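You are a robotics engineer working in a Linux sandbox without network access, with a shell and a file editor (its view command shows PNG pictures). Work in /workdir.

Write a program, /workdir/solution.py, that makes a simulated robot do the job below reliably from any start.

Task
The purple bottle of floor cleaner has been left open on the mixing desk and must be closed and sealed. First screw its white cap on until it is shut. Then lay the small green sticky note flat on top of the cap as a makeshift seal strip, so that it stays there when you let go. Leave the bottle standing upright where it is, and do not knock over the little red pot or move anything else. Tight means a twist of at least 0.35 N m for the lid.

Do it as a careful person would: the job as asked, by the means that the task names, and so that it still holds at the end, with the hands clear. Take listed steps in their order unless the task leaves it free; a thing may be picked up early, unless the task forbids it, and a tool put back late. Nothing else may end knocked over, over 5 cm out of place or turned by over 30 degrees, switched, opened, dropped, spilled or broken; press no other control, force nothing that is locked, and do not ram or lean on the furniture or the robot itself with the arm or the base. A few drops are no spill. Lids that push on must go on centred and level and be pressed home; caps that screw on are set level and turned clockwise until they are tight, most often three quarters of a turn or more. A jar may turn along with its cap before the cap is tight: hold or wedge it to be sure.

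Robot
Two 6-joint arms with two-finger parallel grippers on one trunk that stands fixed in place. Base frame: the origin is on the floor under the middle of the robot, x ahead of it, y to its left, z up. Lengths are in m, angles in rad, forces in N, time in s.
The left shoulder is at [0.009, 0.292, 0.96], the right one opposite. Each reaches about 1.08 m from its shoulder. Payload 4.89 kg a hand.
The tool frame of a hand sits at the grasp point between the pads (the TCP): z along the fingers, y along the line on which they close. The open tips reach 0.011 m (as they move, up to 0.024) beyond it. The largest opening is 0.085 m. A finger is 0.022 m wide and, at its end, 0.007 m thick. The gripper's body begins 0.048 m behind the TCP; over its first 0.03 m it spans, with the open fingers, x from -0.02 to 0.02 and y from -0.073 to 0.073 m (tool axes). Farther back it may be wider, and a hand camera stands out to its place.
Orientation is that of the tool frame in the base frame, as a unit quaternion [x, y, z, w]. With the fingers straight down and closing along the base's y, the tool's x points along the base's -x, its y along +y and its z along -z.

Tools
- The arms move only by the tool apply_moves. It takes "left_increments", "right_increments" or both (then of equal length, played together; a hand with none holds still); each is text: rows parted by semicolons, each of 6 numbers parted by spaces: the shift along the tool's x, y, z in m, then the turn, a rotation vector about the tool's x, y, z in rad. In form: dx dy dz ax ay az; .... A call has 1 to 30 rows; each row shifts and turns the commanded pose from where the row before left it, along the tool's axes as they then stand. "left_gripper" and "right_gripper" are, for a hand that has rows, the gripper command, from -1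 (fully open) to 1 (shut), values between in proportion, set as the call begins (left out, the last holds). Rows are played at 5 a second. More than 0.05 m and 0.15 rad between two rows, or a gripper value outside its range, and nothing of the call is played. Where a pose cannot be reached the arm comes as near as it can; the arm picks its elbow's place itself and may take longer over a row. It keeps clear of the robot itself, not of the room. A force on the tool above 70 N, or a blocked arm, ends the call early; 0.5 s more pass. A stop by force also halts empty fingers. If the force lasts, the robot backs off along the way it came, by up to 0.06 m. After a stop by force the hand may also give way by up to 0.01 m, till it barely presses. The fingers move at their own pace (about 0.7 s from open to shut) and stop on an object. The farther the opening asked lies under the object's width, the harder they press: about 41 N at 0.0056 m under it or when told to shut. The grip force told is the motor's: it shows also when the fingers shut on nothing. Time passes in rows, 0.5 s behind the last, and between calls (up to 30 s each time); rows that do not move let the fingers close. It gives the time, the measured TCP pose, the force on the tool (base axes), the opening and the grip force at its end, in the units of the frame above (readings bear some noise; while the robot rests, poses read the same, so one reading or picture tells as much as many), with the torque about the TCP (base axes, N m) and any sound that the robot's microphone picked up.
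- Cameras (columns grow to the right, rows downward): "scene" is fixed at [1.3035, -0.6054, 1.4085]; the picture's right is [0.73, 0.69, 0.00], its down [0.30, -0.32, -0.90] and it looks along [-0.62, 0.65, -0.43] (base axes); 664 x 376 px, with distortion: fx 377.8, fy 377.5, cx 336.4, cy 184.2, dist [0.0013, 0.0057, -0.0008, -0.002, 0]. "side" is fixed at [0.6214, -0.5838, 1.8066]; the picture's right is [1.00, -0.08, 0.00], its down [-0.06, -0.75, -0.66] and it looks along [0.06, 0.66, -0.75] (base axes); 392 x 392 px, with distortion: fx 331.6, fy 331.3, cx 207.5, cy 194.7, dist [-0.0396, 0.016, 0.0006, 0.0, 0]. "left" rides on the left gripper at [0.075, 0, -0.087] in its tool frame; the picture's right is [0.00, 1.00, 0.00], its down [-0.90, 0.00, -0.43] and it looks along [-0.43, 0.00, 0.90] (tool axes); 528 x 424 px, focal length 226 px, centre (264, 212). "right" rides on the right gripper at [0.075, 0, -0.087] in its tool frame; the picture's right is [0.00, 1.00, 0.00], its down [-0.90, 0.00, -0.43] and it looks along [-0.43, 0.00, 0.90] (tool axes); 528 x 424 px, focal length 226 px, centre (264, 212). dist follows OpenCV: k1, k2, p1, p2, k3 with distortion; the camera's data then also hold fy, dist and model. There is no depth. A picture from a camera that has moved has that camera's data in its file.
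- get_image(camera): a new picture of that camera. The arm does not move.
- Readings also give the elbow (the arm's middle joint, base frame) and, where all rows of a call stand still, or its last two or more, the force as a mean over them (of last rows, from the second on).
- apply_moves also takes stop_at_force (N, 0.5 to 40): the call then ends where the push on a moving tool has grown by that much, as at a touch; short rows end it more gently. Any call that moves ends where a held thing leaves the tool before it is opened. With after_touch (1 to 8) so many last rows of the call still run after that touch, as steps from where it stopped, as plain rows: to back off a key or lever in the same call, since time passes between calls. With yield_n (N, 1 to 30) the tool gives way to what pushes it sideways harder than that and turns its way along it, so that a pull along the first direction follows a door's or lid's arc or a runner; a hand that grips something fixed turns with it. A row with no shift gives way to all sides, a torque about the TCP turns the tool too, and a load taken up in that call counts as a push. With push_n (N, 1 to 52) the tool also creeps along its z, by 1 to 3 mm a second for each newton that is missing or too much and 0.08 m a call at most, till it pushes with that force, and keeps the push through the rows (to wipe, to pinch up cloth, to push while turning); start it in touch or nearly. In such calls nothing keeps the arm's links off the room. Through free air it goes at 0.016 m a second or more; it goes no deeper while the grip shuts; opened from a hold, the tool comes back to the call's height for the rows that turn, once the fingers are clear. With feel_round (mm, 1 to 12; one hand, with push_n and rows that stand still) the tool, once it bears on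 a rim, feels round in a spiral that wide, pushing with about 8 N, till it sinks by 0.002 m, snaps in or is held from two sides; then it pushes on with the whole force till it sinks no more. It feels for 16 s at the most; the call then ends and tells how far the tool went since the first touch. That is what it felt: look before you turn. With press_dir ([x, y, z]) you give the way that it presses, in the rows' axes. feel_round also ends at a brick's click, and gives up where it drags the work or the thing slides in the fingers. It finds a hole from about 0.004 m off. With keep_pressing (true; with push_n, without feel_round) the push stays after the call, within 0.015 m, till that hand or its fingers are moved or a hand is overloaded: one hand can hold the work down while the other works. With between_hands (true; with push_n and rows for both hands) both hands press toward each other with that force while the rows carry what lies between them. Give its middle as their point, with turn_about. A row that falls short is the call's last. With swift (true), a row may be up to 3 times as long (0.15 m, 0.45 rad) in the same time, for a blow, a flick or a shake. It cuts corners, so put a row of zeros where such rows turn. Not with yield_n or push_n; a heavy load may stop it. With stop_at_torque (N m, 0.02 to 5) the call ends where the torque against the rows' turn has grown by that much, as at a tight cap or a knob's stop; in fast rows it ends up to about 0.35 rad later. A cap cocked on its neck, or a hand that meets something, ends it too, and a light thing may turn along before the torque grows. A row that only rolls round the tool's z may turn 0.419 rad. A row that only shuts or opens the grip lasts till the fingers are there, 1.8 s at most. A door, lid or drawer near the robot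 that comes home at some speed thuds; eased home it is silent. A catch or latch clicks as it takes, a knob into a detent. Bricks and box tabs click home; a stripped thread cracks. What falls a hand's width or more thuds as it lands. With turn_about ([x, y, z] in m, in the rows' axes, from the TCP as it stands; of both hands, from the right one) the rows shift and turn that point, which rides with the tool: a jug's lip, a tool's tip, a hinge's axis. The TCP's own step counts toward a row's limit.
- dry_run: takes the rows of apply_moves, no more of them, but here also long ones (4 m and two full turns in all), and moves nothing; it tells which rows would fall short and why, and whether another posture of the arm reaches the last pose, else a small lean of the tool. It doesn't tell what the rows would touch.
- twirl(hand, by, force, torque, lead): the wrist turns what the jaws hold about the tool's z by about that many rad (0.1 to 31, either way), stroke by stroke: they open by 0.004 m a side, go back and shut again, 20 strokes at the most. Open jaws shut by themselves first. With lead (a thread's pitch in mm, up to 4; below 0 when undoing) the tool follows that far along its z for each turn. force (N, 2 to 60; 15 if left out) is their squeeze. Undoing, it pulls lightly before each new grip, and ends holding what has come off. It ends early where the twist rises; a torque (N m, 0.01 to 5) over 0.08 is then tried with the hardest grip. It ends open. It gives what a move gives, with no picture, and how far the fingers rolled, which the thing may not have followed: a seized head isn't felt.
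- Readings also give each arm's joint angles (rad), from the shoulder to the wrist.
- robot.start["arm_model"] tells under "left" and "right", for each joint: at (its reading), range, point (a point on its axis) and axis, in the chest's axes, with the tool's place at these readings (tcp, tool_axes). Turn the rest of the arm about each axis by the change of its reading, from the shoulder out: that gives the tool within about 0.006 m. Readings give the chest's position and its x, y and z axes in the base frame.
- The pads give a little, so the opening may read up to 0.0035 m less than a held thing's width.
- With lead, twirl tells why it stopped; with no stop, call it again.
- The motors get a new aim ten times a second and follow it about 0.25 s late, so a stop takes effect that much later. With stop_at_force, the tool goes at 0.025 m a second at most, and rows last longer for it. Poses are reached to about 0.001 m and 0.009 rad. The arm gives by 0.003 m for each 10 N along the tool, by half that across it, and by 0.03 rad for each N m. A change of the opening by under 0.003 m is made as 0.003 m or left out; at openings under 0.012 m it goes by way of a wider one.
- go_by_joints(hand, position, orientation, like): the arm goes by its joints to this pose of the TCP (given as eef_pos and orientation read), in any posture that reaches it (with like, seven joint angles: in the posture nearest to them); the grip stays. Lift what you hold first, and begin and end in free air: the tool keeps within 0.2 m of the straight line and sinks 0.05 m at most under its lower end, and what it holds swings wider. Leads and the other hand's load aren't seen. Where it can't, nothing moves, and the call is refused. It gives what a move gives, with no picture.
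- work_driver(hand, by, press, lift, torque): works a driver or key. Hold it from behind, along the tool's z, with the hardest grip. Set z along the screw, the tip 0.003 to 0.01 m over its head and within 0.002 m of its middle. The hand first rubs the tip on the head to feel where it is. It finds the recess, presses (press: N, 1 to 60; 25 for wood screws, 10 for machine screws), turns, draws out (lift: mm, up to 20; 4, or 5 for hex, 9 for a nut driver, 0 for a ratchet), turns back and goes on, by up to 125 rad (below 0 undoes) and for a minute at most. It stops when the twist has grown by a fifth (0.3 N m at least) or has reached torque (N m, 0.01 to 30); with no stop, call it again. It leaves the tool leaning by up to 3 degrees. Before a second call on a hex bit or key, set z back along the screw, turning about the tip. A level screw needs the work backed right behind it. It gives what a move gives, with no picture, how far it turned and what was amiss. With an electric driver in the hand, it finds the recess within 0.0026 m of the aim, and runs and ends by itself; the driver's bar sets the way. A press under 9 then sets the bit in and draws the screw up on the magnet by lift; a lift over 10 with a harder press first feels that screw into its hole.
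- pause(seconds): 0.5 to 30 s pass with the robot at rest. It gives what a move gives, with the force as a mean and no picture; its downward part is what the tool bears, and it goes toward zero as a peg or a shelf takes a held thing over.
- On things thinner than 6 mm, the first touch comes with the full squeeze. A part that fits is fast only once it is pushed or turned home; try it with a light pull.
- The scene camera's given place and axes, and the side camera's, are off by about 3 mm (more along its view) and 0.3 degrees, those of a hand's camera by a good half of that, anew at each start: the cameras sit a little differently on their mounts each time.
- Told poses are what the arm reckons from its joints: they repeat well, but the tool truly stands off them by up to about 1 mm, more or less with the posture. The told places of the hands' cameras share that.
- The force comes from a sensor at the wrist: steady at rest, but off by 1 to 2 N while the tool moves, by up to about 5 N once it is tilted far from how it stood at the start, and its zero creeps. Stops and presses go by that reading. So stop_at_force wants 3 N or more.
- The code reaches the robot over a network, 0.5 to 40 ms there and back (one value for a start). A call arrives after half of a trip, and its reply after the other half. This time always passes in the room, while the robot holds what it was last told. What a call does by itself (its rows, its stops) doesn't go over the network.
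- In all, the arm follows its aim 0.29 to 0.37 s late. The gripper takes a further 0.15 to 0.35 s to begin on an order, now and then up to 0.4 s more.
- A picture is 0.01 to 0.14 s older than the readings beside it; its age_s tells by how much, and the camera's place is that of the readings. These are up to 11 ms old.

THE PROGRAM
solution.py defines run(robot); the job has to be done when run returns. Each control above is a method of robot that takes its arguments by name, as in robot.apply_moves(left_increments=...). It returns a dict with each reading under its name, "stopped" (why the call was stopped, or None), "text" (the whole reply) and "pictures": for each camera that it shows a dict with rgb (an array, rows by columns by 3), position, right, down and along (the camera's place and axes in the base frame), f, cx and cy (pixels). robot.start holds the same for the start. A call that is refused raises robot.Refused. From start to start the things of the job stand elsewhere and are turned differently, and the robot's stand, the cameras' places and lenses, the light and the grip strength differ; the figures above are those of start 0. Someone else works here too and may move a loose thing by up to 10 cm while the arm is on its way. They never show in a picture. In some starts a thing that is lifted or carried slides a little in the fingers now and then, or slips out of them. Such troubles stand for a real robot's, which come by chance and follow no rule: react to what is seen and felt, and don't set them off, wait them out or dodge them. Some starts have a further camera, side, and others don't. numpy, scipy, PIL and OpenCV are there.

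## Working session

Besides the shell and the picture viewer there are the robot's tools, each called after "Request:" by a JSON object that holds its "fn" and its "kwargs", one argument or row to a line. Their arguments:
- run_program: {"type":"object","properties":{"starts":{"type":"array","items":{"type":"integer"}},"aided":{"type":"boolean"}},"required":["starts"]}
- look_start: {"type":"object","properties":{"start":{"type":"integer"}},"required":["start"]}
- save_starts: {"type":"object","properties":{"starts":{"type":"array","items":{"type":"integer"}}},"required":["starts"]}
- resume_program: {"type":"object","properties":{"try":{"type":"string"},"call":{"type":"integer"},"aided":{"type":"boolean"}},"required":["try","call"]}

Start 0 reads:
time_s: 0.0
left_eef_pos: [0.3537, 0.159, 1.3215]
left_orientation: [0.003, 1.0, 0.0, 0.0]
left_ft_force: [0.0, 0.0, 0.0]
left_ft_torque: [0.0, 0.0, 0.0]
left_finger_gap: 0.0853
left_gripper_force: 0.2
left_joint angles: [0.379, -0.18, 0.0, 1.258, 1.079, 1.571, 0.374]
left_elbow: [-0.0129, 0.442, 1.3779]
right_eef_pos: [0.3583, -0.15, 1.3125]
right_orientation: [-0.001, 1.0, 0.001, 0.0]
right_ft_force: [0.0, 0.0, 0.0]
right_ft_torque: [0.0, 0.0, 0.0]
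right_finger_gap: 0.0853
right_gripper_force: 0.0
right_joint angles: [0.396, -0.168, 0.0, 1.274, 1.107, 1.569, 0.396]
right_elbow: [-0.008, -0.441, 1.379]
chest position: [-0.0002, 0.0, 0.9601]
chest axes: [[1.0, 0.0004, 0.0], [-0.0004, 1.0, 0.0], [0.0, 0.0, 1.0]]
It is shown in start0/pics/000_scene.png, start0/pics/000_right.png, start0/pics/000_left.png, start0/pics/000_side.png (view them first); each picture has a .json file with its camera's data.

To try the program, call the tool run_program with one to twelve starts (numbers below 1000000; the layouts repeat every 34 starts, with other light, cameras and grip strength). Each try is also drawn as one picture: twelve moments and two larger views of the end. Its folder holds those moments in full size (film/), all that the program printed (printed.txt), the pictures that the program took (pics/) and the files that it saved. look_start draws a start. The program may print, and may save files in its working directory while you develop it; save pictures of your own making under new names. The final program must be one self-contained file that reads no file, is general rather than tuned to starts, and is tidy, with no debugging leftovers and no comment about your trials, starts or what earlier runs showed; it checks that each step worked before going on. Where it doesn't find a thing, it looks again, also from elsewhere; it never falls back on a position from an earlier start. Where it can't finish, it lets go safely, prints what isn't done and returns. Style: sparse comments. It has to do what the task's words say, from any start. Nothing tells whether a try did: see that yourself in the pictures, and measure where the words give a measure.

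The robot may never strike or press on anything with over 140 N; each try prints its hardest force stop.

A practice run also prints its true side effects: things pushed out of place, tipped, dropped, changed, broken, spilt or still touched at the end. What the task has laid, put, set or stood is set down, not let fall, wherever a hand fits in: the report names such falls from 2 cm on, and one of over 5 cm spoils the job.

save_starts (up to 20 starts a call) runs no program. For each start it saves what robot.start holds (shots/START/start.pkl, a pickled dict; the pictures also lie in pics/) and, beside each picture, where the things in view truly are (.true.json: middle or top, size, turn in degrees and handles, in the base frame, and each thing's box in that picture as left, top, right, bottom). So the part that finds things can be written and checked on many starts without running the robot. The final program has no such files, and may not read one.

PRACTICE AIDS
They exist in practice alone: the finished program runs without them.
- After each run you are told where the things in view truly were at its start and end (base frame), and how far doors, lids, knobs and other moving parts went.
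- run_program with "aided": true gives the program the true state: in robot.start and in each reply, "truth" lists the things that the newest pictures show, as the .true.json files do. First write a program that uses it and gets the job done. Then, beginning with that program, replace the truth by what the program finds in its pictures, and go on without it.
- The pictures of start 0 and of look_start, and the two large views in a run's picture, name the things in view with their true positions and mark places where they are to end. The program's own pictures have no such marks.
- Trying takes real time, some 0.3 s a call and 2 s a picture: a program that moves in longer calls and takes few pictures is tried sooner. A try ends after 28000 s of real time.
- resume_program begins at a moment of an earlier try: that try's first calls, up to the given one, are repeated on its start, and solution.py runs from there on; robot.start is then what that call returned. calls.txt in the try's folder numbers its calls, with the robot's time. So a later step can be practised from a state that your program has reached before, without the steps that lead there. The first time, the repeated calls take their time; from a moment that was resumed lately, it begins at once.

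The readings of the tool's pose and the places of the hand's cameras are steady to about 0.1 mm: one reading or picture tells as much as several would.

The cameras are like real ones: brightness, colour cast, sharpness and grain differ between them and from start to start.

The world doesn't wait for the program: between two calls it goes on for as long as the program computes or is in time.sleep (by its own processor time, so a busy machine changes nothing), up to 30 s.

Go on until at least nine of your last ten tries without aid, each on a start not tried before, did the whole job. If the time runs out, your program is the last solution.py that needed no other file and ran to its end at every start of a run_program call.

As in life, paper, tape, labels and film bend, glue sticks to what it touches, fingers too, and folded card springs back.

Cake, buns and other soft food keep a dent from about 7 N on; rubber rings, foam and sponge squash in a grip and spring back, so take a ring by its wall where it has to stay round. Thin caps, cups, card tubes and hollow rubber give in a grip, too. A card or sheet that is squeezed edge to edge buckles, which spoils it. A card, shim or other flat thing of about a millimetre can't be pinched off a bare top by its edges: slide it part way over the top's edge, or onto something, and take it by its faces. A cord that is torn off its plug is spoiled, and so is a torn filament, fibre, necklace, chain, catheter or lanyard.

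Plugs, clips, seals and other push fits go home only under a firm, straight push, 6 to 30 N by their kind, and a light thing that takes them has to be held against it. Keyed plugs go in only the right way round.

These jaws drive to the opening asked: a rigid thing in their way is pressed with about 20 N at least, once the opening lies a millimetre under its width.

```bash
cd /workdir; ls -laR . | head -50; cat start0/pics/*.json; nproc; python3 -c "import cv2, numpy, scipy; print(cv2.__version__, numpy.__version__, scipy.__version__)"
```

```text
.:
total 16
drwxr-xr-x  4 agent agent 4096 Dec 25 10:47 .
drwxr-xr-x 22 root  root  4096 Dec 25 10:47 ..
drwxr-xr-x  2 agent agent 4096 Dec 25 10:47 pics
drwxr-xr-x  3 agent agent 4096 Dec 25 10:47 start0

./pics:
total 8
drwxr-xr-x 2 agent agent 4096 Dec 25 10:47 .
drwxr-xr-x 4 agent agent 4096 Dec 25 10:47 ..

./start0:
total 12
drwxr-xr-x 3 agent agent 4096 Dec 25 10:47 .
drwxr-xr-x 4 agent agent 4096 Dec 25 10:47 ..
drwxr-xr-x 2 agent agent 4096 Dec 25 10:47 pics

./start0/pics:
total 1352
drwxr-xr-x 2 agent agent   4096 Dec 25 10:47 .
drwxr-xr-x 3 agent agent   4096 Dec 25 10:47 ..
-rw-r--r-- 1 agent agent    195 Jan  1  1970 000_left.json
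-rw-r--r-- 1 agent agent 357402 Jan  1  1970 000_left.png
-rw-r--r-- 1 agent agent    193 Jan  1  1970 000_right.json
-rw-r--r-- 1 agent agent 346197 Jan  1  1970 000_right.png
-rw-r--r-- 1 agent agent    274 Jan  1  1970 000_scene.json
-rw-r--r-- 1 agent agent 382360 Jan  1  1970 000_scene.png
-rw-r--r-- 1 agent agent    272 Jan  1  1970 000_side.json
-rw-r--r-- 1 agent agent 265806 Jan  1  1970 000_side.png
{"position": [0.2787, 0.1597, 1.4088], "right": [0.0053, 1.0, 0.001], "down": [0.9026, -0.0052, 0.4305], "along": [0.4305, -0.0014, -0.9026], "f": 226.2, "cx": 264.0, "cy": 212.0, "age_s": 0.052}{"position": [0.2834, -0.149, 1.4004], "right": [-0.0012, 1.0, 0.0014], "down": [0.903, 0.0004, 0.4297], "along": [0.4297, 0.0018, -0.903], "f": 226.2, "cx": 264.0, "cy": 212.0, "age_s": 0.048}{"position": [1.3035, -0.6054, 1.4085], "right": [0.7262, 0.6875, 0.0], "down": [0.2982, -0.315, -0.901], "along": [-0.6194, 0.6543, -0.4338], "f": 377.8, "cx": 336.4, "cy": 184.2, "fy": 377.5, "dist": [0.0013, 0.0057, -0.0008, -0.002, 0], "model": "radial", "age_s": 0.076}{"position": [0.6214, -0.5838, 1.8066], "right": [0.9965, -0.0837, 0.0], "down": [-0.063, -0.7503, -0.6581], "along": [0.0551, 0.6558, -0.7529], "f": 331.6, "cx": 207.5, "cy": 194.7, "fy": 331.3, "dist": [-0.0396, 0.016, 0.0006, 0.0, 0], "model": "radial", "age_s": 0.065}2
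4.12.0 2.3.5 1.16.1
```

View /workdir/start0/pics/000_scene.png

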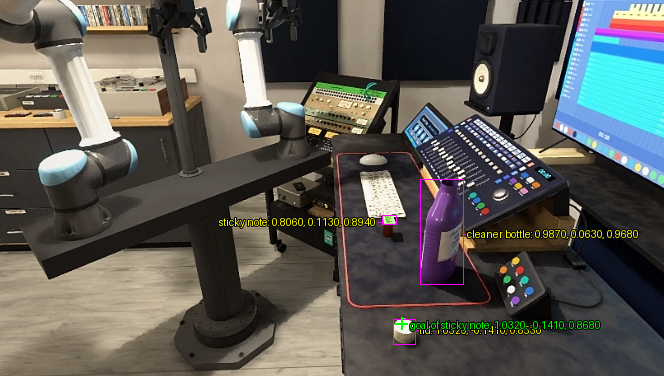

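View /workdir/start0/pics/000_right.png

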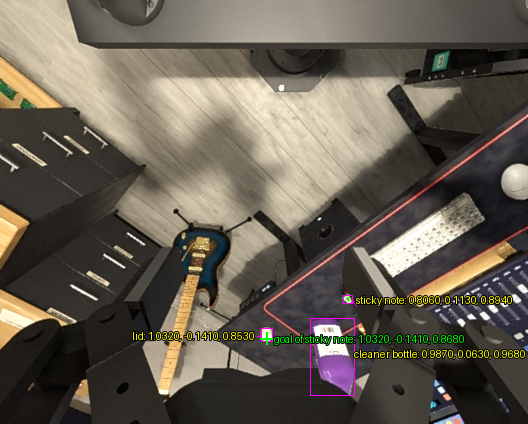

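View /workdir/start0/pics/000_left.png

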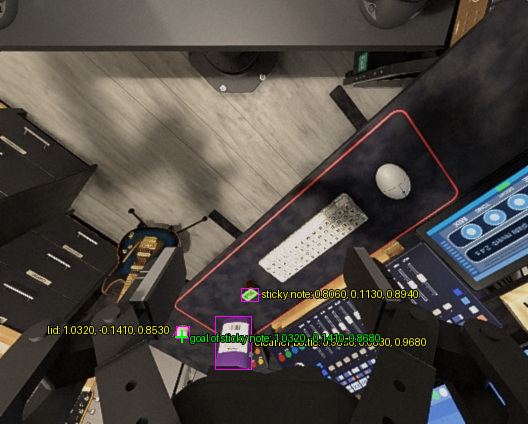

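View /workdir/start0/pics/000_side.png

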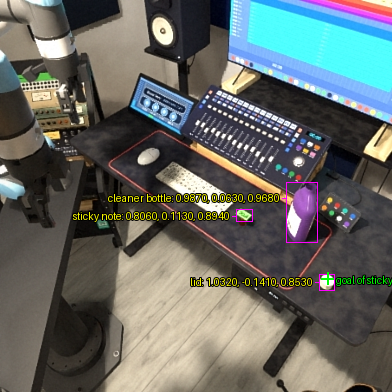

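Request:
{"fn": "save_starts", "kwargs": {
  "starts": [0,1,2,3,4,5,6,7,8,9,10,11,12,13,14,15,16,17,18,19]
}}

```text
shots/0: start.pkl, pics/000_scene.true.json, pics/000_right.true.json, pics/000_left.true.json, pics/000_side.true.json
shots/1: start.pkl, pics/000_scene.true.json, pics/000_right.true.json, pics/000_left.true.json, pics/000_side.true.json
shots/2: start.pkl, pics/000_scene.true.json, pics/000_right.true.json, pics/000_left.true.json, pics/000_side.true.json
shots/3: start.pkl, pics/000_scene.true.json, pics/000_right.true.json, pics/000_left.true.json, pics/000_side.true.json
shots/4: start.pkl, pics/000_scene.true.json, pics/000_right.true.json, pics/000_left.true.json, pics/000_side.true.json
shots/5: start.pkl, pics/000_scene.true.json, pics/000_right.true.json, pics/000_left.true.json, pics/000_side.true.json
shots/6: start.pkl, pics/000_scene.true.json, pics/000_right.true.json, pics/000_left.true.json, pics/000_side.true.json
shots/7: start.pkl, pics/000_scene.true.json, pics/000_right.true.json, pics/000_left.true.json, pics/000_side.true.json
shots/8: start.pkl, pics/000_scene.true.json, pics/000_right.true.json, pics/000_left.true.json, pics/000_side.true.json
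shots/9: start.pkl, pics/000_scene.true.json, pics/000_right.true.json, pics/000_left.true.json, pics/000_side.true.json
shots/10: start.pkl, pics/000_scene.true.json, pics/000_right.true.json, pics/000_left.true.json, pics/000_side.true.json
shots/11: start.pkl, pics/000_scene.true.json, pics/000_right.true.json, pics/000_left.true.json, pics/000_side.true.json
shots/12: start.pkl, pics/000_scene.true.json, pics/000_right.true.json, pics/000_left.true.json, pics/000_side.true.json
shots/13: start.pkl, pics/000_scene.true.json, pics/000_right.true.json, pics/000_left.true.json, pics/000_side.true.json
shots/14: start.pkl, pics/000_scene.true.json, pics/000_right.true.json, pics/000_left.true.json, pics/000_side.true.json
shots/15: start.pkl, pics/000_scene.true.json, pics/000_right.true.json, pics/000_left.true.json, pics/000_side.true.json
shots/16: start.pkl, pics/000_scene.true.json, pics/000_right.true.json, pics/000_left.true.json, pics/000_side.true.json
shots/17: start.pkl, pics/000_scene.true.json, pics/000_right.true.json, pics/000_left.true.json, pics/000_side.true.json
shots/18: start.pkl, pics/000_scene.true.json, pics/000_right.true.json, pics/000_left.true.json, pics/000_side.true.json
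shots/19: start.pkl, pics/000_scene.true.json, pics/000_right.true.json, pics/000_left.true.json, pics/000_side.true.json
```

Request:
{"fn": "save_starts", "kwargs": {
  "starts": [20,21,22,23,24,25,26,27,28,29,30,31,32,33]
}}

```text
shots/20: start.pkl, pics/000_scene.true.json, pics/000_right.true.json, pics/000_left.true.json, pics/000_side.true.json
shots/21: start.pkl, pics/000_scene.true.json, pics/000_right.true.json, pics/000_left.true.json, pics/000_side.true.json
shots/22: start.pkl, pics/000_scene.true.json, pics/000_right.true.json, pics/000_left.true.json, pics/000_side.true.json
shots/23: start.pkl, pics/000_scene.true.json, pics/000_right.true.json, pics/000_left.true.json, pics/000_side.true.json
shots/24: start.pkl, pics/000_scene.true.json, pics/000_right.true.json, pics/000_left.true.json, pics/000_side.true.json
shots/25: start.pkl, pics/000_scene.true.json, pics/000_right.true.json, pics/000_left.true.json, pics/000_side.true.json
shots/26: start.pkl, pics/000_scene.true.json, pics/000_right.true.json, pics/000_left.true.json, pics/000_side.true.json
shots/27: start.pkl, pics/000_scene.true.json, pics/000_right.true.json, pics/000_left.true.json, pics/000_side.true.json
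shots/28: start.pkl, pics/000_scene.true.json, pics/000_right.true.json, pics/000_left.true.json, pics/000_side.true.json
shots/29: start.pkl, pics/000_scene.true.json, pics/000_right.true.json, pics/000_left.true.json, pics/000_side.true.json
shots/30: start.pkl, pics/000_scene.true.json, pics/000_right.true.json, pics/000_left.true.json, pics/000_side.true.json
shots/31: start.pkl, pics/000_scene.true.json, pics/000_right.true.json, pics/000_left.true.json, pics/000_side.true.json
shots/32: start.pkl, pics/000_scene.true.json, pics/000_right.true.json, pics/000_left.true.json, pics/000_side.true.json
shots/33: start.pkl, pics/000_scene.true.json, pics/000_right.true.json, pics/000_left.true.json, pics/000_side.true.json
```

```bash
cd /workdir; ls shots/0 shots/0/pics; cat shots/0/pics/000_scene.true.json; echo; python3 -c "
import pickle,pprint,numpy as np
d=pickle.load(open('shots/0/start.pkl','rb'))
for k,v in d.items():
    if k=='pictures':
        for c,p in v.items(): print(c,{a:(b if a!='rgb' else b.shape) for a,b in p.items()})
    else: print(k, ':', v)
"
```

```text
shots/0:
pics
start.pkl

shots/0/pics:
000_left.json
000_left.png
000_left.true.json
000_right.json
000_right.png
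000_right.true.json
000_scene.json
000_scene.png
000_scene.true.json
000_side.json
000_side.png
000_side.true.json
{"time_s": 0.0, "things": [{"name": "cleaner bottle", "centre": [0.987, 0.063, 0.968], "size": [0.1, 0.062, 0.248], "yaw": 92.0, "tilt": 0, "foot_top_z": [0.844, 1.092], "box": [420, 179, 463, 284]}, {"name": "sticky note", "centre": [0.806, 0.113, 0.894], "size": [0.046, 0.03, 0.0], "yaw": -45.0, "tilt": 0, "foot_top_z": [0.894, 0.894], "box": [382, 215, 396, 224]}, {"name": "lid", "centre": [1.032, -0.141, 0.853], "size": [0.04, 0.04, 0.024], "yaw": -45.0, "tilt": 0, "foot_top_z": [0.841, 0.865], "box": [393, 319, 415, 344]}]}
stopped : None
text : time_s: 0.0
left_eef_pos: [0.3537, 0.159, 1.3215]
left_orientation: [0.003, 1.0, 0.0, 0.0]
left_ft_force: [0.0, 0.0, 0.0]
left_ft_torque: [0.0, 0.0, 0.0]
left_finger_gap: 0.0853
left_gripper_force: 0.2
left_joint angles: [0.379, -0.18, 0.0, 1.258, 1.079, 1.571, 0.374]
left_elbow: [-0.0129, 0.442, 1.3779]
right_eef_pos: [0.3583, -0.15, 1.3125]
right_orientation: [-0.001, 1.0, 0.001, 0.0]
right_ft_force: [0.0, 0.0, 0.0]
right_ft_torque: [0.0, 0.0, 0.0]
right_finger_gap: 0.0853
right_gripper_force: 0.0
right_joint angles: [0.396, -0.168, 0.0, 1.274, 1.107, 1.569, 0.396]
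right_elbow: [-0.008, -0.441, 1.379]
chest position: [-0.0002, 0.0, 0.9601]
chest axes: [[1.0, 0.0004, 0.0], [-0.0004, 1.0, 0.0], [0.0, 0.0, 1.0]]
time_s : 0.0
left_eef_pos : [0.3537, 0.159, 1.3215]
left_orientation : [0.003, 1.0, 0.0, 0.0]
left_ft_force : [0.0, 0.0, 0.0]
left_ft_torque : [0.0, 0.0, 0.0]
left_finger_gap : 0.0853
left_gripper_force : 0.2
left_joint angles : [0.379, -0.18, 0.0, 1.258, 1.079, 1.571, 0.374]
left_elbow : [-0.0129, 0.442, 1.3779]
right_eef_pos : [0.3583, -0.15, 1.3125]
right_orientation : [-0.001, 1.0, 0.001, 0.0]
right_ft_force : [0.0, 0.0, 0.0]
right_ft_torque : [0.0, 0.0, 0.0]
right_finger_gap : 0.0853
right_gripper_force : 0.0
right_joint angles : [0.396, -0.168, 0.0, 1.274, 1.107, 1.569, 0.396]
right_elbow : [-0.008, -0.441, 1.379]
chest position : [-0.0002, 0.0, 0.9601]
chest axes : [[1.0, 0.0004, 0.0], [-0.0004, 1.0, 0.0], [0.0, 0.0, 1.0]]
scene {'position': array([ 1.3035, -0.6054,  1.4085]), 'right': array([0.7262, 0.6875, 0.    ]), 'down': array([ 0.2982, -0.315 , -0.901 ]), 'along': array([-0.6194,  0.6543, -0.4338]), 'f': 377.8, 'cx': 336.4, 'cy': 184.2, 'fy': 377.5, 'dist': array([ 0.0013,  0.0057, -0.0008, -0.002 ,  0.    ]), 'model': 'radial', 'age_s': 0.076, 'rgb': (376, 664, 3)}
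right {'position': array([ 0.2834, -0.149 ,  1.4004]), 'right': array([-0.0012,  1.    ,  0.0014]), 'down': array([9.030e-01, 4.000e-04, 4.297e-01]), 'along': array([ 0.4297,  0.0018, -0.903 ]), 'f': 226.2, 'cx': 264.0, 'cy': 212.0, 'age_s': 0.048, 'rgb': (424, 528, 3)}
left {'position': array([0.2787, 0.1597, 1.4088]), 'right': array([0.0053, 1.    , 0.001 ]), 'down': array([ 0.9026, -0.0052,  0.4305]), 'along': array([ 0.4305, -0.0014, -0.9026]), 'f': 226.2, 'cx': 264.0, 'cy': 212.0, 'age_s': 0.052, 'rgb': (424, 528, 3)}
side {'position': array([ 0.6214, -0.5838,  1.8066]), 'right': array([ 0.9965, -0.0837,  0.    ]), 'down': array([-0.063 , -0.7503, -0.6581]), 'along': array([ 0.0551,  0.6558, -0.7529]), 'f': 331.6, 'cx': 207.5, 'cy': 194.7, 'fy': 331.3, 'dist': array([-0.0396,  0.016 ,  0.0006,  0.    ,  0.    ]), 'model': 'radial', 'age_s': 0.065, 'rgb': (392, 392, 3)}
arm_model : {'left': {'at': [0.37909, -0.17925, 0.0, 1.25786, 1.07879, 1.57115, 0.3728], 'range': [[-2.96706, 2.96706], [-1.65806, 1.95477], [0.0, 0.0], [0.03491, 2.86234], [-1.15192, 4.76475], [-2.96706, 2.96706], [-3.05433, 3.05433]], 'point': [[0.06, 0.42, 0.0], [0.0089, 0.2918, 0.0], [0.0089, 0.2918, 0.0], [-0.0129, 0.4415, 0.4182], [0.308, 0.3137, 0.6034], [0.261, 0.1957, 0.6034], [0.3539, 0.1587, 0.5034]], 'axis': [[0.0, 0.0, -1.0], [0.3701, 0.929, 0.0], [0.0, 0.0, 0.0], [0.3701, 0.929, 0.0], [-0.3701, -0.929, 0.0], [0.929, -0.3701, 0.0001], [-0.0003, -0.0003, 1.0]], 'slides': [False, False, False, False, False, False, False], 'tcp': [0.354, 0.1587, 0.3614], 'tool_axes': [[-1.0, 0.0063, -0.0003], [0.0063, 1.0, 0.0003], [0.0003, 0.0003, -1.0]]}, 'right': {'at': [0.39584, -0.16825, 0.0, 1.27444, 1.10584, 1.56957, 0.39532], 'range': [[-2.96706, 2.96706], [-1.65806, 1.95477], [0.0, 0.0], [0.03491, 2.86234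], [-1.15192, 4.76475], [-2.96706, 2.96706], [-3.05433, 3.05433]], 'point': [[0.06, -0.42, 0.0], [0.0068, -0.2927, 0.0], [0.0068, -0.2927, 0.0], [-0.0083, -0.441, 0.419], [0.315, -0.3058, 0.5946], [0.266, -0.1887, 0.5946], [0.3582, -0.15, 0.4946]], 'axis': [[0.0, 0.0, 1.0], [-0.3856, 0.9227, 0.0], [0.0, 0.0, 0.0], [-0.3856, 0.9227, 0.0], [0.3856, -0.9227, 0.0], [-0.9227, -0.3856, 0.0004], [-0.0009, 0.0009, -1.0]], 'slides': [False, False, False, False, False, False, False], 'tcp': [0.3581, -0.1499, 0.3525], 'tool_axes': [[-1.0, -0.0005, 0.0009], [-0.0005, 1.0, 0.0009], [-0.0009, 0.0009, -1.0]]}}
```

```bash
cd /workdir; cat > tab.py <<'E'
import json,glob,pickle,numpy as np
for s in range(34):
    d=pickle.load(open(f'shots/{s}/start.pkl','rb'))
    th={};seen={}
    for f in sorted(glob.glob(f'shots/{s}/pics/*.true.json')):
        for t in json.load(open(f))['things']:
            th[t['name']]=t; seen.setdefault(t['name'],[]).append(f.split('_')[-1][:2])
    print(s,list(d['pictures']),d['chest position'],d['left_eef_pos'],d['right_eef_pos'], d['pictures']['scene']['position'])
    for n,t in sorted(th.items()): print('    ',n,t['centre'],t['size'],t['yaw'],t['tilt'],t['foot_top_z'],seen[n])
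E
python3 tab.py
```

```text
0 ['scene', 'right', 'left', 'side'] [-0.0002, 0.0, 0.9601] [0.3537, 0.159, 1.3215] [0.3583, -0.15, 1.3125] [ 1.3035 -0.6054  1.4085]
     cleaner bottle [0.987, 0.063, 0.968] [0.1, 0.062, 0.248] 92.0 0 [0.844, 1.092] ['le', 'ri', 'sc', 'si']
     lid [1.032, -0.141, 0.853] [0.04, 0.04, 0.024] -45.0 0 [0.841, 0.865] ['le', 'ri', 'sc', 'si']
     sticky note [0.806, 0.113, 0.894] [0.046, 0.03, 0.0] -45.0 0 [0.894, 0.894] ['le', 'ri', 'sc', 'si']
1 ['scene', 'right', 'left', 'side'] [0.0001, -0.0003, 0.96] [0.4228, 0.2147, 1.2554] [0.442, -0.1711, 1.242] [0.9917 0.7694 1.2509]
     cleaner bottle [0.871, 0.058, 0.968] [0.1, 0.062, 0.248] 61.0 0 [0.844, 1.092] ['le', 'ri', 'sc', 'si']
     computer keyboard [0.537, 0.329, 0.851] [0.326, 0.108, 0.014] -45.0 0 [0.844, 0.858] ['le', 'ri', 'sc', 'si']
     lid [0.926, -0.106, 0.853] [0.04, 0.04, 0.024] -45.0 0 [0.841, 0.865] ['le', 'ri', 'sc', 'si']
     sticky note [0.7, 0.148, 0.894] [0.046, 0.03, 0.0] -45.0 0 [0.894, 0.894] ['le', 'ri', 'sc', 'si']
2 ['scene', 'right', 'left', 'side'] [0.0, -0.0, 0.96] [0.3649, 0.1326, 1.3185] [0.3603, -0.1451, 1.3145] [ 0.5678 -0.8755  1.3562]
     cleaner bottle [1.015, 0.039, 0.968] [0.1, 0.062, 0.248] 40.0 0 [0.844, 1.092] ['le', 'ri', 'sc', 'si']
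     lid [1.032, -0.141, 0.853] [0.04, 0.04, 0.024] -45.0 0 [0.841, 0.865] ['le', 'ri', 'sc', 'si']
     sticky note [0.806, 0.113, 0.894] [0.046, 0.03, 0.0] -45.0 0 [0.894, 0.894] ['le', 'ri', 'sc', 'si']
3 ['scene', 'right', 'left', 'side'] [0.0, -0.0, 0.9598] [0.3629, 0.1382, 1.2855] [0.4305, -0.1992, 1.2756] [1.1267 0.6399 1.3408]
     cleaner bottle [0.804, 0.019, 0.968] [0.1, 0.062, 0.248] -143.0 0 [0.844, 1.092] ['le', 'ri', 'sc', 'si']
     lid [0.962, -0.141, 0.853] [0.04, 0.04, 0.024] -45.0 0 [0.841, 0.865] ['le', 'ri', 'sc', 'si']
     sticky note [0.735, 0.113, 0.894] [0.046, 0.03, 0.0] -45.0 0 [0.894, 0.894] ['le', 'ri', 'sc', 'si']
4 ['scene', 'right', 'left', 'side'] [0.0, -0.0, 0.96] [0.3327, 0.1999, 1.3068] [0.3595, -0.1461, 1.2718] [ 0.8511 -0.8227  1.3379]
     cleaner bottle [0.805, 0.083, 0.968] [0.1, 0.062, 0.248] -6.0 0 [0.844, 1.092] ['le', 'ri', 'sc', 'si']
     lid [0.926, -0.106, 0.853] [0.04, 0.04, 0.024] -45.0 0 [0.841, 0.865] ['le', 'ri', 'sc', 'si']
     sticky note [0.7, 0.148, 0.894] [0.046, 0.03, 0.0] -45.0 0 [0.894, 0.894] ['le', 'ri', 'sc', 'si']
5 ['scene', 'right', 'left', 'side'] [0.0001, 0.0, 0.9599] [0.3656, 0.1305, 1.2882] [0.3637, -0.1362, 1.2899] [ 0.8339 -0.8869  1.3219]
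     cleaner bottle [0.897, -0.051, 0.968] [0.1, 0.062, 0.248] -115.0 0 [0.844, 1.092] ['le', 'ri', 'sc', 'si']
     lid [0.962, -0.141, 0.853] [0.04, 0.04, 0.024] -45.0 0 [0.841, 0.865] ['le', 'ri', 'sc', 'si']
     sticky note [0.735, 0.113, 0.894] [0.046, 0.03, 0.0] -45.0 0 [0.894, 0.894] ['le', 'ri', 'sc', 'si']
6 ['scene', 'right', 'left', 'side'] [-0.0001, 0.0002, 0.9598] [0.3677, 0.1232, 1.2517] [0.4237, -0.2137, 1.2646] [1.1292 0.6266 1.3189]
     cleaner bottle [0.689, 0.031, 0.968] [0.1, 0.062, 0.248] 127.0 0 [0.844, 1.092] ['le', 'ri', 'sc', 'si']
     lid [0.962, -0.141, 0.853] [0.04, 0.04, 0.024] -45.0 0 [0.841, 0.865] ['le', 'ri', 'sc', 'si']
     sticky note [0.735, 0.113, 0.894] [0.046, 0.03, 0.0] -45.0 0 [0.894, 0.894] ['le', 'ri', 'sc', 'si']
7 ['scene', 'right', 'left', 'side'] [-0.0001, -0.0001, 0.9598] [0.4881, 0.2757, 1.2452] [0.3778, -0.0888, 1.2344] [ 0.9631 -0.7955  1.4136]
     cleaner bottle [0.895, 0.163, 0.968] [0.1, 0.062, 0.248] -146.0 0 [0.844, 1.092] ['le', 'ri', 'sc', 'si']
     computer keyboard [0.643, 0.293, 0.851] [0.326, 0.108, 0.014] -45.0 0 [0.844, 0.858] ['le', 'ri', 'sc', 'si']
     computer mouse [0.46, 0.488, 0.861] [0.068, 0.109, 0.035] -45.0 0 [0.844, 0.879] ['le', 'ri', 'sc', 'si']Traceback (most recent call last):
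  File "/workdir/tab.py", line 9, in <module>
    for n,t in sorted(th.items()): print('    ',n,t['centre'],t['size'],t['yaw'],t['tilt'],t['foot_top_z'],seen[n])
                                                              ~^^^^^^^^
KeyError: 'size'
```

```bash
cd /workdir; cat > tab.py <<'E'
import json,glob,pickle,numpy as np
for s in range(34):
    d=pickle.load(open(f'shots/{s}/start.pkl','rb'))
    th={};seen={}
    for f in sorted(glob.glob(f'shots/{s}/pics/*.true.json')):
        for t in json.load(open(f))['things']:
            th[t['name']]=t; seen.setdefault(t['name'],[]).append(f.split('_')[-1][:2])
    print(s,len(d['pictures']), 'cam',d['pictures']['scene']['position'], end=' ')
    for n in ['cleaner bottle','lid','sticky note']:
        t=th.get(n)
        if t: print('|',t['centre'],t['yaw'],''.join(x[:2] for x in seen[n]),end=' ')
    print([ (n if 'size' in t else t) for n,t in th.items() if n not in ['cleaner bottle','lid','sticky note']])
E
python3 tab.py
```

```text
0 4 cam [ 1.3035 -0.6054  1.4085] | [0.987, 0.063, 0.968] 92.0 leriscsi | [1.032, -0.141, 0.853] -45.0 leriscsi | [0.806, 0.113, 0.894] -45.0 leriscsi []
1 4 cam [0.9917 0.7694 1.2509] | [0.871, 0.058, 0.968] 61.0 leriscsi | [0.926, -0.106, 0.853] -45.0 leriscsi | [0.7, 0.148, 0.894] -45.0 leriscsi ['computer keyboard']
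2 4 cam [ 0.5678 -0.8755  1.3562] | [1.015, 0.039, 0.968] 40.0 leriscsi | [1.032, -0.141, 0.853] -45.0 leriscsi | [0.806, 0.113, 0.894] -45.0 leriscsi []
3 4 cam [1.1267 0.6399 1.3408] | [0.804, 0.019, 0.968] -143.0 leriscsi | [0.962, -0.141, 0.853] -45.0 leriscsi | [0.735, 0.113, 0.894] -45.0 leriscsi []
4 4 cam [ 0.8511 -0.8227  1.3379] | [0.805, 0.083, 0.968] -6.0 leriscsi | [0.926, -0.106, 0.853] -45.0 leriscsi | [0.7, 0.148, 0.894] -45.0 leriscsi []
5 4 cam [ 0.8339 -0.8869  1.3219] | [0.897, -0.051, 0.968] -115.0 leriscsi | [0.962, -0.141, 0.853] -45.0 leriscsi | [0.735, 0.113, 0.894] -45.0 leriscsi []
6 4 cam [1.1292 0.6266 1.3189] | [0.689, 0.031, 0.968] 127.0 leriscsi | [0.962, -0.141, 0.853] -45.0 leriscsi | [0.735, 0.113, 0.894] -45.0 leriscsi []
7 4 cam [ 0.9631 -0.7955  1.4136] | [0.895, 0.163, 0.968] -146.0 leriscsi | [1.032, -0.141, 0.853] -45.0 leriscsi | [0.806, 0.113, 0.894] -45.0 leriscsi ['computer keyboard', {'name': 'hat fader', 'centre': [0.71, 0.512, 0.956], 'handles': [[0.709, 0.511, 0.958]], 'moves': 'slides', 'axis': [0.61, 0.61, 0.51], 'now': 0.0255, 'shut_open': [0.0, 0.085], 'box': [328, 139, 336, 145]}, {'name': 'tom fader', 'centre': [0.737, 0.5, 0.963], 'handles': [[0.737, 0.5, 0.964]], 'moves': 'slides', 'axis': [0.61, 0.61, 0.51], 'now': 0.0382, 'shut_open': [0.0, 0.085], 'box': [332, 143, 339, 149]}, {'name': 'overhead fader', 'centre': [0.754, 0.478, 0.96], 'handles': [[0.754, 0.478, 0.962]], 'moves': 'slides', 'axis': [0.61, 0.61, 0.51], 'now': 0.034, 'shut_open': [0.0, 0.085], 'box': [331, 149, 338, 154]}, {'name': 'snare fader', 'centre': [0.698, 0.539, 0.963], 'handles': [[0.698, 0.539, 0.964]], 'moves': 'slides', 'axis': [0.61, 0.61, 0.51], 'now': 0.0382, 'shut_open': [0.0, 0.085], 'box': [332, 133, 339, 139]}, {'name': 'kick fader',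 'centre': [0.677, 0.557, 0.961], 'handles': [[0.677, 0.557, 0.963]], 'moves': 'slides', 'axis': [0.61, 0.61, 0.51], 'now': 0.0357, 'shut_open': [0.0, 0.085], 'box': [332, 130, 339, 135]}, 'computer mouse', {'name': 'room fader', 'centre': [0.775, 0.46, 0.961], 'handles': [[0.774, 0.459, 0.963]], 'moves': 'slides', 'axis': [0.61, 0.61, 0.51], 'now': 0.0357, 'shut_open': [0.0, 0.085], 'box': [331, 153, 338, 159]}]
8 4 cam [1.0931 0.6825 1.2466] | [0.88, -0.034, 0.968] 32.0 leriscsi | [0.962, -0.141, 0.853] -45.0 leriscsi | [0.735, 0.113, 0.894] -45.0 leriscsi ['computer keyboard']
9 4 cam [0.8273 0.8007 1.2809] | [0.794, 0.025, 0.968] 70.0 leriscsi | [0.962, -0.141, 0.853] -45.0 leriscsi | [0.735, 0.113, 0.894] -45.0 leriscsi []
10 4 cam [1.0732 0.6892 1.3475] | [0.847, 0.003, 0.968] -58.0 leriscsi | [0.962, -0.141, 0.853] -45.0 leriscsi | [0.735, 0.113, 0.894] -45.0 leriscsi []
11 4 cam [1.233  0.4618 1.4288] | [0.721, 0.015, 0.968] -71.0 leriscsi | [0.926, -0.106, 0.853] -45.0 leriscsi | [0.7, 0.149, 0.894] -45.0 leriscsi ['computer keyboard', 'desk mat']
12 4 cam [ 0.1358 -0.787   1.2309] | [0.858, -0.054, 0.968] -68.0 leriscsi | [0.962, -0.141, 0.853] -45.0 leriscsi | [0.735, 0.113, 0.894] -45.0 leriscsi ['computer keyboard', 'desk mat']
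13 4 cam [1.1721 0.5879 1.4089] | [0.795, 0.026, 0.968] 52.0 leriscsi | [0.962, -0.141, 0.853] -45.0 leriscsi | [0.735, 0.113, 0.894] -45.0 leriscsi ['computer keyboard', 'desk mat']
14 4 cam [0.0649 0.5959 1.4089] | [0.81, 0.151, 0.968] -56.0 leriscsi | [0.962, -0.141, 0.853] -45.0 leriscsi | [0.735, 0.113, 0.894] -45.0 leriscsi []
15 4 cam [1.1824 0.6639 1.3014] | [0.96, -0.057, 0.968] -142.0 leriscsi | [1.032, -0.141, 0.853] -45.0 leriscsi | [0.806, 0.113, 0.894] -45.0 leriscsi []
16 4 cam [0.1477 0.6352 1.4201] | [0.946, 0.102, 0.968] 22.0 leriscsi | [0.997, -0.106, 0.853] -45.0 leriscsi | [0.771, 0.149, 0.894] -45.0 leriscsi []
17 4 cam [ 0.866  -0.9067  1.2575] | [0.839, 0.11, 0.968] -34.0 leriscsi | [0.997, -0.176, 0.853] -45.0 leriscsi | [0.771, 0.078, 0.894] -45.0 leriscsi ['computer keyboard']
18 4 cam [ 0.7822 -0.8826  1.4671] | [0.91, 0.067, 0.968] 156.0 leriscsi | [1.032, -0.141, 0.853] -45.0 leriscsi | [0.806, 0.113, 0.894] -45.0 leriscsi []
19 4 cam [ 1.4065 -0.5566  1.2723] | [0.858, -0.086, 0.968] -123.0 leriscsi | [0.997, -0.176, 0.853] -45.0 leriscsi | [0.771, 0.078, 0.894] -45.0 leriscsi []
20 4 cam [0.8017 0.7731 1.4024] | [0.8, 0.139, 0.968] 135.0 leriscsi | [0.926, -0.106, 0.853] -45.0 leriscsi | [0.7, 0.148, 0.894] -45.0 leriscsi ['computer keyboard', {'name': 'guitar fader', 'centre': [0.706, 0.455, 0.96], 'handles': [[0.706, 0.455, 0.962]], 'moves': 'slides', 'axis': [0.61, 0.61, 0.51], 'now': 0.034, 'shut_open': [0.0, 0.085], 'box': [344, 151, 353, 158]}, {'name': 'room fader', 'centre': [0.669, 0.495, 0.961], 'handles': [[0.668, 0.495, 0.963]], 'moves': 'slides', 'axis': [0.61, 0.61, 0.51], 'now': 0.0357, 'shut_open': [0.0, 0.085], 'box': [342, 141, 350, 148]}, {'name': 'bass fader', 'centre': [0.692, 0.48, 0.965], 'handles': [[0.692, 0.479, 0.966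]], 'moves': 'slides', 'axis': [0.61, 0.61, 0.51], 'now': 0.0425, 'shut_open': [0.0, 0.085], 'box': [346, 145, 355, 151]}, {'name': 'keys fader', 'centre': [0.725, 0.435, 0.96], 'handles': [[0.724, 0.434, 0.961]], 'moves': 'slides', 'axis': [0.61, 0.61, 0.51], 'now': 0.0323, 'shut_open': [0.0, 0.085], 'box': [346, 156, 355, 163]}, {'name': 'overhead fader', 'centre': [0.648, 0.514, 0.96], 'handles': [[0.647, 0.513, 0.962]], 'moves': 'slides', 'axis': [0.61, 0.61, 0.51], 'now': 0.034, 'shut_open': [0.0, 0.085], 'box': [340, 137, 348, 144]}, {'name': 'pad fader', 'centre': [0.748, 0.419, 0.963], 'handles': [[0.747, 0.418, 0.964]], 'moves': 'slides', 'axis': [0.61, 0.61, 0.51], 'now': 0.0382, 'shut_open': [0.0, 0.085], 'box': [350, 160, 358, 167]}, 'desk mat', {'name': 'tom fader', 'centre': [0.631, 0.536, 0.963], 'handles': [[0.631, 0.535, 0.964]], 'moves': 'slides', 'axis': [0.61, 0.61, 0.51], 'now': 0.0382, 'shut_open': [0.0, 0.085], 'box': [340, 132, 348, 138]}, {'name': 'hat fader', 'centre': [0.604, 0.548, 0.956], 'handles': [[0.603, 0.547, 0.958]], 'moves': 'slides', 'axis': [0.61, 0.61, 0.51], 'now': 0.0255, 'shut_open': [0.0, 0.085], 'box': [335, 130, 342, 136]}, {'name': 'vocal fader', 'centre': [0.77, 0.402, 0.965], 'handles': [[0.769, 0.402, 0.966]], 'moves': 'slides', 'axis': [0.61, 0.61, 0.51], 'now': 0.0425, 'shut_open': [0.0, 0.085], 'box': [353, 165, 363, 172]}, {'name': 'backing fader', 'centre': [0.785, 0.379, 0.961], 'handles': [[0.785, 0.378, 0.963]], 'moves': 'slides', 'axis': [0.61, 0.61, 0.51], 'now': 0.0357, 'shut_open': [0.0, 0.085], 'box': [352, 171, 362, 179]}, {'name': 'snare fader', 'centre': [0.592, 0.575, 0.963], 'handles': [[0.592, 0.574, 0.964]], 'moves': 'slides', 'axis': [0.61, 0.61, 0.51], 'now': 0.0382, 'shut_open': [0.0, 0.085], 'box':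 [337, 124, 345, 131]}]
21 4 cam [1.0611 0.7571 1.3676] | [0.892, 0.128, 0.968] 99.0 leriscsi | [0.997, -0.106, 0.853] -45.0 leriscsi | [0.771, 0.149, 0.894] -45.0 leriscsi ['computer keyboard', {'name': 'overhead fader', 'centre': [0.719, 0.514, 0.96], 'handles': [[0.718, 0.513, 0.962]], 'moves': 'slides', 'axis': [0.61, 0.61, 0.51], 'now': 0.034, 'shut_open': [0.0, 0.085], 'box': [265, 146, 271, 152]}, {'name': 'hat fader', 'centre': [0.675, 0.548, 0.956], 'handles': [[0.674, 0.547, 0.958]], 'moves': 'slides', 'axis': [0.61, 0.61, 0.51], 'now': 0.0255, 'shut_open': [0.0, 0.085]}, {'name': 'room fader', 'centre': [0.739, 0.496, 0.961], 'handles': [[0.738, 0.495, 0.963]], 'moves': 'slides', 'axis': [0.61, 0.61, 0.51], 'now': 0.0357, 'shut_open': [0.0, 0.085], 'box': [269, 149, 275, 155]}, {'name': 'tom fader', 'centre': [0.702, 0.536, 0.963], 'handles': [[0.701, 0.535, 0.964]], 'moves': 'slides', 'axis': [0.61, 0.61, 0.51], 'now': 0.0382, 'shut_open': [0.0, 0.085], 'box': [261, 143, 268, 149]}, 'desk mat', {'name': 'bass fader', 'centre': [0.763, 0.48, 0.965], 'handles': [[0.762, 0.48, 0.966]], 'moves': 'slides', 'axis': [0.61, 0.61, 0.51], 'now': 0.0425, 'shut_open': [0.0, 0.085], 'box': [275, 150, 281, 157]}, {'name': 'snare fader', 'centre': [0.663, 0.575, 0.963], 'handles': [[0.662, 0.574, 0.964]], 'moves': 'slides', 'axis': [0.61, 0.61, 0.51], 'now': 0.0382, 'shut_open': [0.0, 0.085]}, {'name': 'guitar fader', 'centre': [0.777, 0.456, 0.96], 'handles': [[0.776, 0.455, 0.962]], 'moves': 'slides', 'axis': [0.61, 0.61, 0.51], 'now': 0.034, 'shut_open': [0.0, 0.085], 'box': [278, 156, 284, 162]}, {'name': 'kick fader', 'centre': [0.642, 0.593, 0.961], 'handles': [[0.641, 0.592, 0.963]], 'moves': 'slides', 'axis': [0.61, 0.61, 0.51], 'now': 0.0357, 'shut_open': [0.0, 0.085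]}, {'name': 'keys fader', 'centre': [0.795, 0.435, 0.96], 'handles': [[0.795, 0.435, 0.961]], 'moves': 'slides', 'axis': [0.61, 0.61, 0.51], 'now': 0.0323, 'shut_open': [0.0, 0.085], 'box': [282, 159, 288, 165]}, 'computer mouse']
22 4 cam [1.2474 0.5605 1.2536] | [0.805, -0.046, 0.968] 155.0 leriscsi | [0.962, -0.141, 0.853] -45.0 leriscsi | [0.735, 0.113, 0.894] -45.0 leriscsi []
23 4 cam [1.2807 0.4895 1.3768] | [0.91, -0.017, 0.968] -110.0 leriscsi | [0.962, -0.141, 0.853] -45.0 leriscsi | [0.735, 0.113, 0.894] -45.0 leriscsi []
24 4 cam [ 0.813 -0.894  1.285] | [0.898, 0.075, 0.968] -10.0 leriscsi | [0.997, -0.176, 0.853] -45.0 leriscsi | [0.771, 0.078, 0.894] -45.0 leriscsi []
25 4 cam [ 1.1969 -0.6859  1.4078] | [0.893, 0.042, 0.968] -84.0 leriscsi | [0.997, -0.177, 0.853] -45.0 leriscsi | [0.771, 0.078, 0.894] -45.0 leriscsi []
26 4 cam [ 1.4372 -0.4728  1.3362] | [0.806, -0.072, 0.968] 47.0 leriscsi | [0.997, -0.176, 0.853] -45.0 leriscsi | [0.771, 0.078, 0.894] -45.0 leriscsi ['computer keyboard', {'name': 'overhead fader', 'centre': [0.719, 0.443, 0.96], 'handles': [[0.718, 0.443, 0.962]], 'moves': 'slides', 'axis': [0.61, 0.61, 0.51], 'now': 0.034, 'shut_open': [0.0, 0.085]}, {'name': 'room fader', 'centre': [0.739, 0.425, 0.961], 'handles': [[0.738, 0.424, 0.963]], 'moves': 'slides', 'axis': [0.61, 0.61, 0.51], 'now': 0.0357, 'shut_open': [0.0, 0.085]}, {'name': 'hat fader', 'centre': [0.675, 0.477, 0.956], 'handles': [[0.674, 0.476, 0.958]], 'moves': 'slides', 'axis': [0.61, 0.61, 0.51], 'now': 0.0255, 'shut_open': [0.0, 0.085]}, {'name': 'tom fader', 'centre': [0.702, 0.465, 0.963], 'handles': [[0.701, 0.465, 0.964]], 'moves': 'slides', 'axis': [0.61, 0.61, 0.51], 'now': 0.0382, 'shut_open': [0.0, 0.085]}, {'name': 'bass fader', 'centre': [0.763, 0.41, 0.965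], 'handles': [[0.762, 0.409, 0.966]], 'moves': 'slides', 'axis': [0.61, 0.61, 0.51], 'now': 0.0425, 'shut_open': [0.0, 0.085]}, 'desk mat', {'name': 'guitar fader', 'centre': [0.777, 0.385, 0.96], 'handles': [[0.776, 0.384, 0.962]], 'moves': 'slides', 'axis': [0.61, 0.61, 0.51], 'now': 0.034, 'shut_open': [0.0, 0.085]}, {'name': 'keys fader', 'centre': [0.795, 0.365, 0.96], 'handles': [[0.795, 0.364, 0.961]], 'moves': 'slides', 'axis': [0.61, 0.61, 0.51], 'now': 0.0323, 'shut_open': [0.0, 0.085]}, {'name': 'snare fader', 'centre': [0.663, 0.504, 0.963], 'handles': [[0.662, 0.504, 0.964]], 'moves': 'slides', 'axis': [0.61, 0.61, 0.51], 'now': 0.0382, 'shut_open': [0.0, 0.085]}, {'name': 'kick fader', 'centre': [0.642, 0.522, 0.961], 'handles': [[0.641, 0.521, 0.963]], 'moves': 'slides', 'axis': [0.61, 0.61, 0.51], 'now': 0.0357, 'shut_open': [0.0, 0.085]}, {'name': 'pad fader', 'centre': [0.819, 0.349, 0.963], 'handles': [[0.818, 0.348, 0.964]], 'moves': 'slides', 'axis': [0.61, 0.61, 0.51], 'now': 0.0382, 'shut_open': [0.0, 0.085]}, {'name': 'vocal fader', 'centre': [0.841, 0.332, 0.965], 'handles': [[0.84, 0.331, 0.966]], 'moves': 'slides', 'axis': [0.61, 0.61, 0.51], 'now': 0.0425, 'shut_open': [0.0, 0.085]}]
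27 4 cam [ 0.707  -1.2046  1.3443] | [0.472, -0.484, 0.968] -168.0 leriscsi | [0.53, -0.73, 0.853] -90.0 leriscsi | [0.55, -0.39, 0.894] -90.0 leriscsi ['computer keyboard', 'computer mouse']
28 4 cam [ 0.7881 -0.9461  1.4451] | [0.832, -0.004, 0.968] -45.0 leriscsi | [0.997, -0.177, 0.853] -45.0 leriscsi | [0.771, 0.078, 0.894] -45.0 leriscsi []
29 4 cam [0.998  0.7387 1.3966] | [0.856, 0.006, 0.968] 93.0 leriscsi | [0.997, -0.106, 0.853] -45.0 leriscsi | [0.771, 0.149, 0.894] -45.0 leriscsi []
30 4 cam [0.8142 0.7547 1.2987] | [0.889, -0.109, 0.968] 22.0 leriscsi | [0.997, -0.176, 0.853] -45.0 leriscsi | [0.771, 0.078, 0.894] -45.0 leriscsi ['computer keyboard']
31 4 cam [1.4568 0.0317 1.3375] | [0.923, 0.063, 0.968] -149.0 leriscsi | [0.926, -0.106, 0.853] -45.0 leriscsi | [0.7, 0.148, 0.894] -45.0 leriscsi ['computer keyboard']
32 4 cam [-0.0096 -0.7005  1.3246] | [0.807, -0.005, 0.968] -5.0 leriscsi | [0.962, -0.141, 0.853] -45.0 leriscsi | [0.735, 0.113, 0.894] -45.0 leriscsi []
33 4 cam [1.243  0.5325 1.4184] | [0.918, 0.075, 0.968] -124.0 leriscsi | [0.926, -0.106, 0.853] -45.0 leriscsi | [0.7, 0.148, 0.894] -45.0 leriscsi []
```

```bash
cd /workdir; cat > mont.py <<'E'
import pickle,cv2,numpy as np,sys
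cam=sys.argv[1]; ss=[int(x) for x in sys.argv[3:]]
ims=[]
for s in ss:
    d=pickle.load(open(f'shots/{s}/start.pkl','rb'))
    im=d['pictures'][cam]['rgb'][...,::-1].copy()
    c=np.zeros((430,670,3),np.uint8); h,w=min(430,im.shape[0]),min(670,im.shape[1]); c[:h,:w]=im[:h,:w]
    cv2.putText(c,f'{s} {im.shape}',(5,20),0,0.6,(0,255,255),2); ims.append(c)
while len(ims)%3: ims.append(ims[0]*0)
cv2.imwrite(sys.argv[2],np.vstack([np.hstack(ims[i:i+3]) for i in range(0,len(ims),3)]))
E
mkdir -p v; python3 mont.py scene v/m1.png 0 1 2 3 4 5 6 7 8
```

```text
(no output)
```

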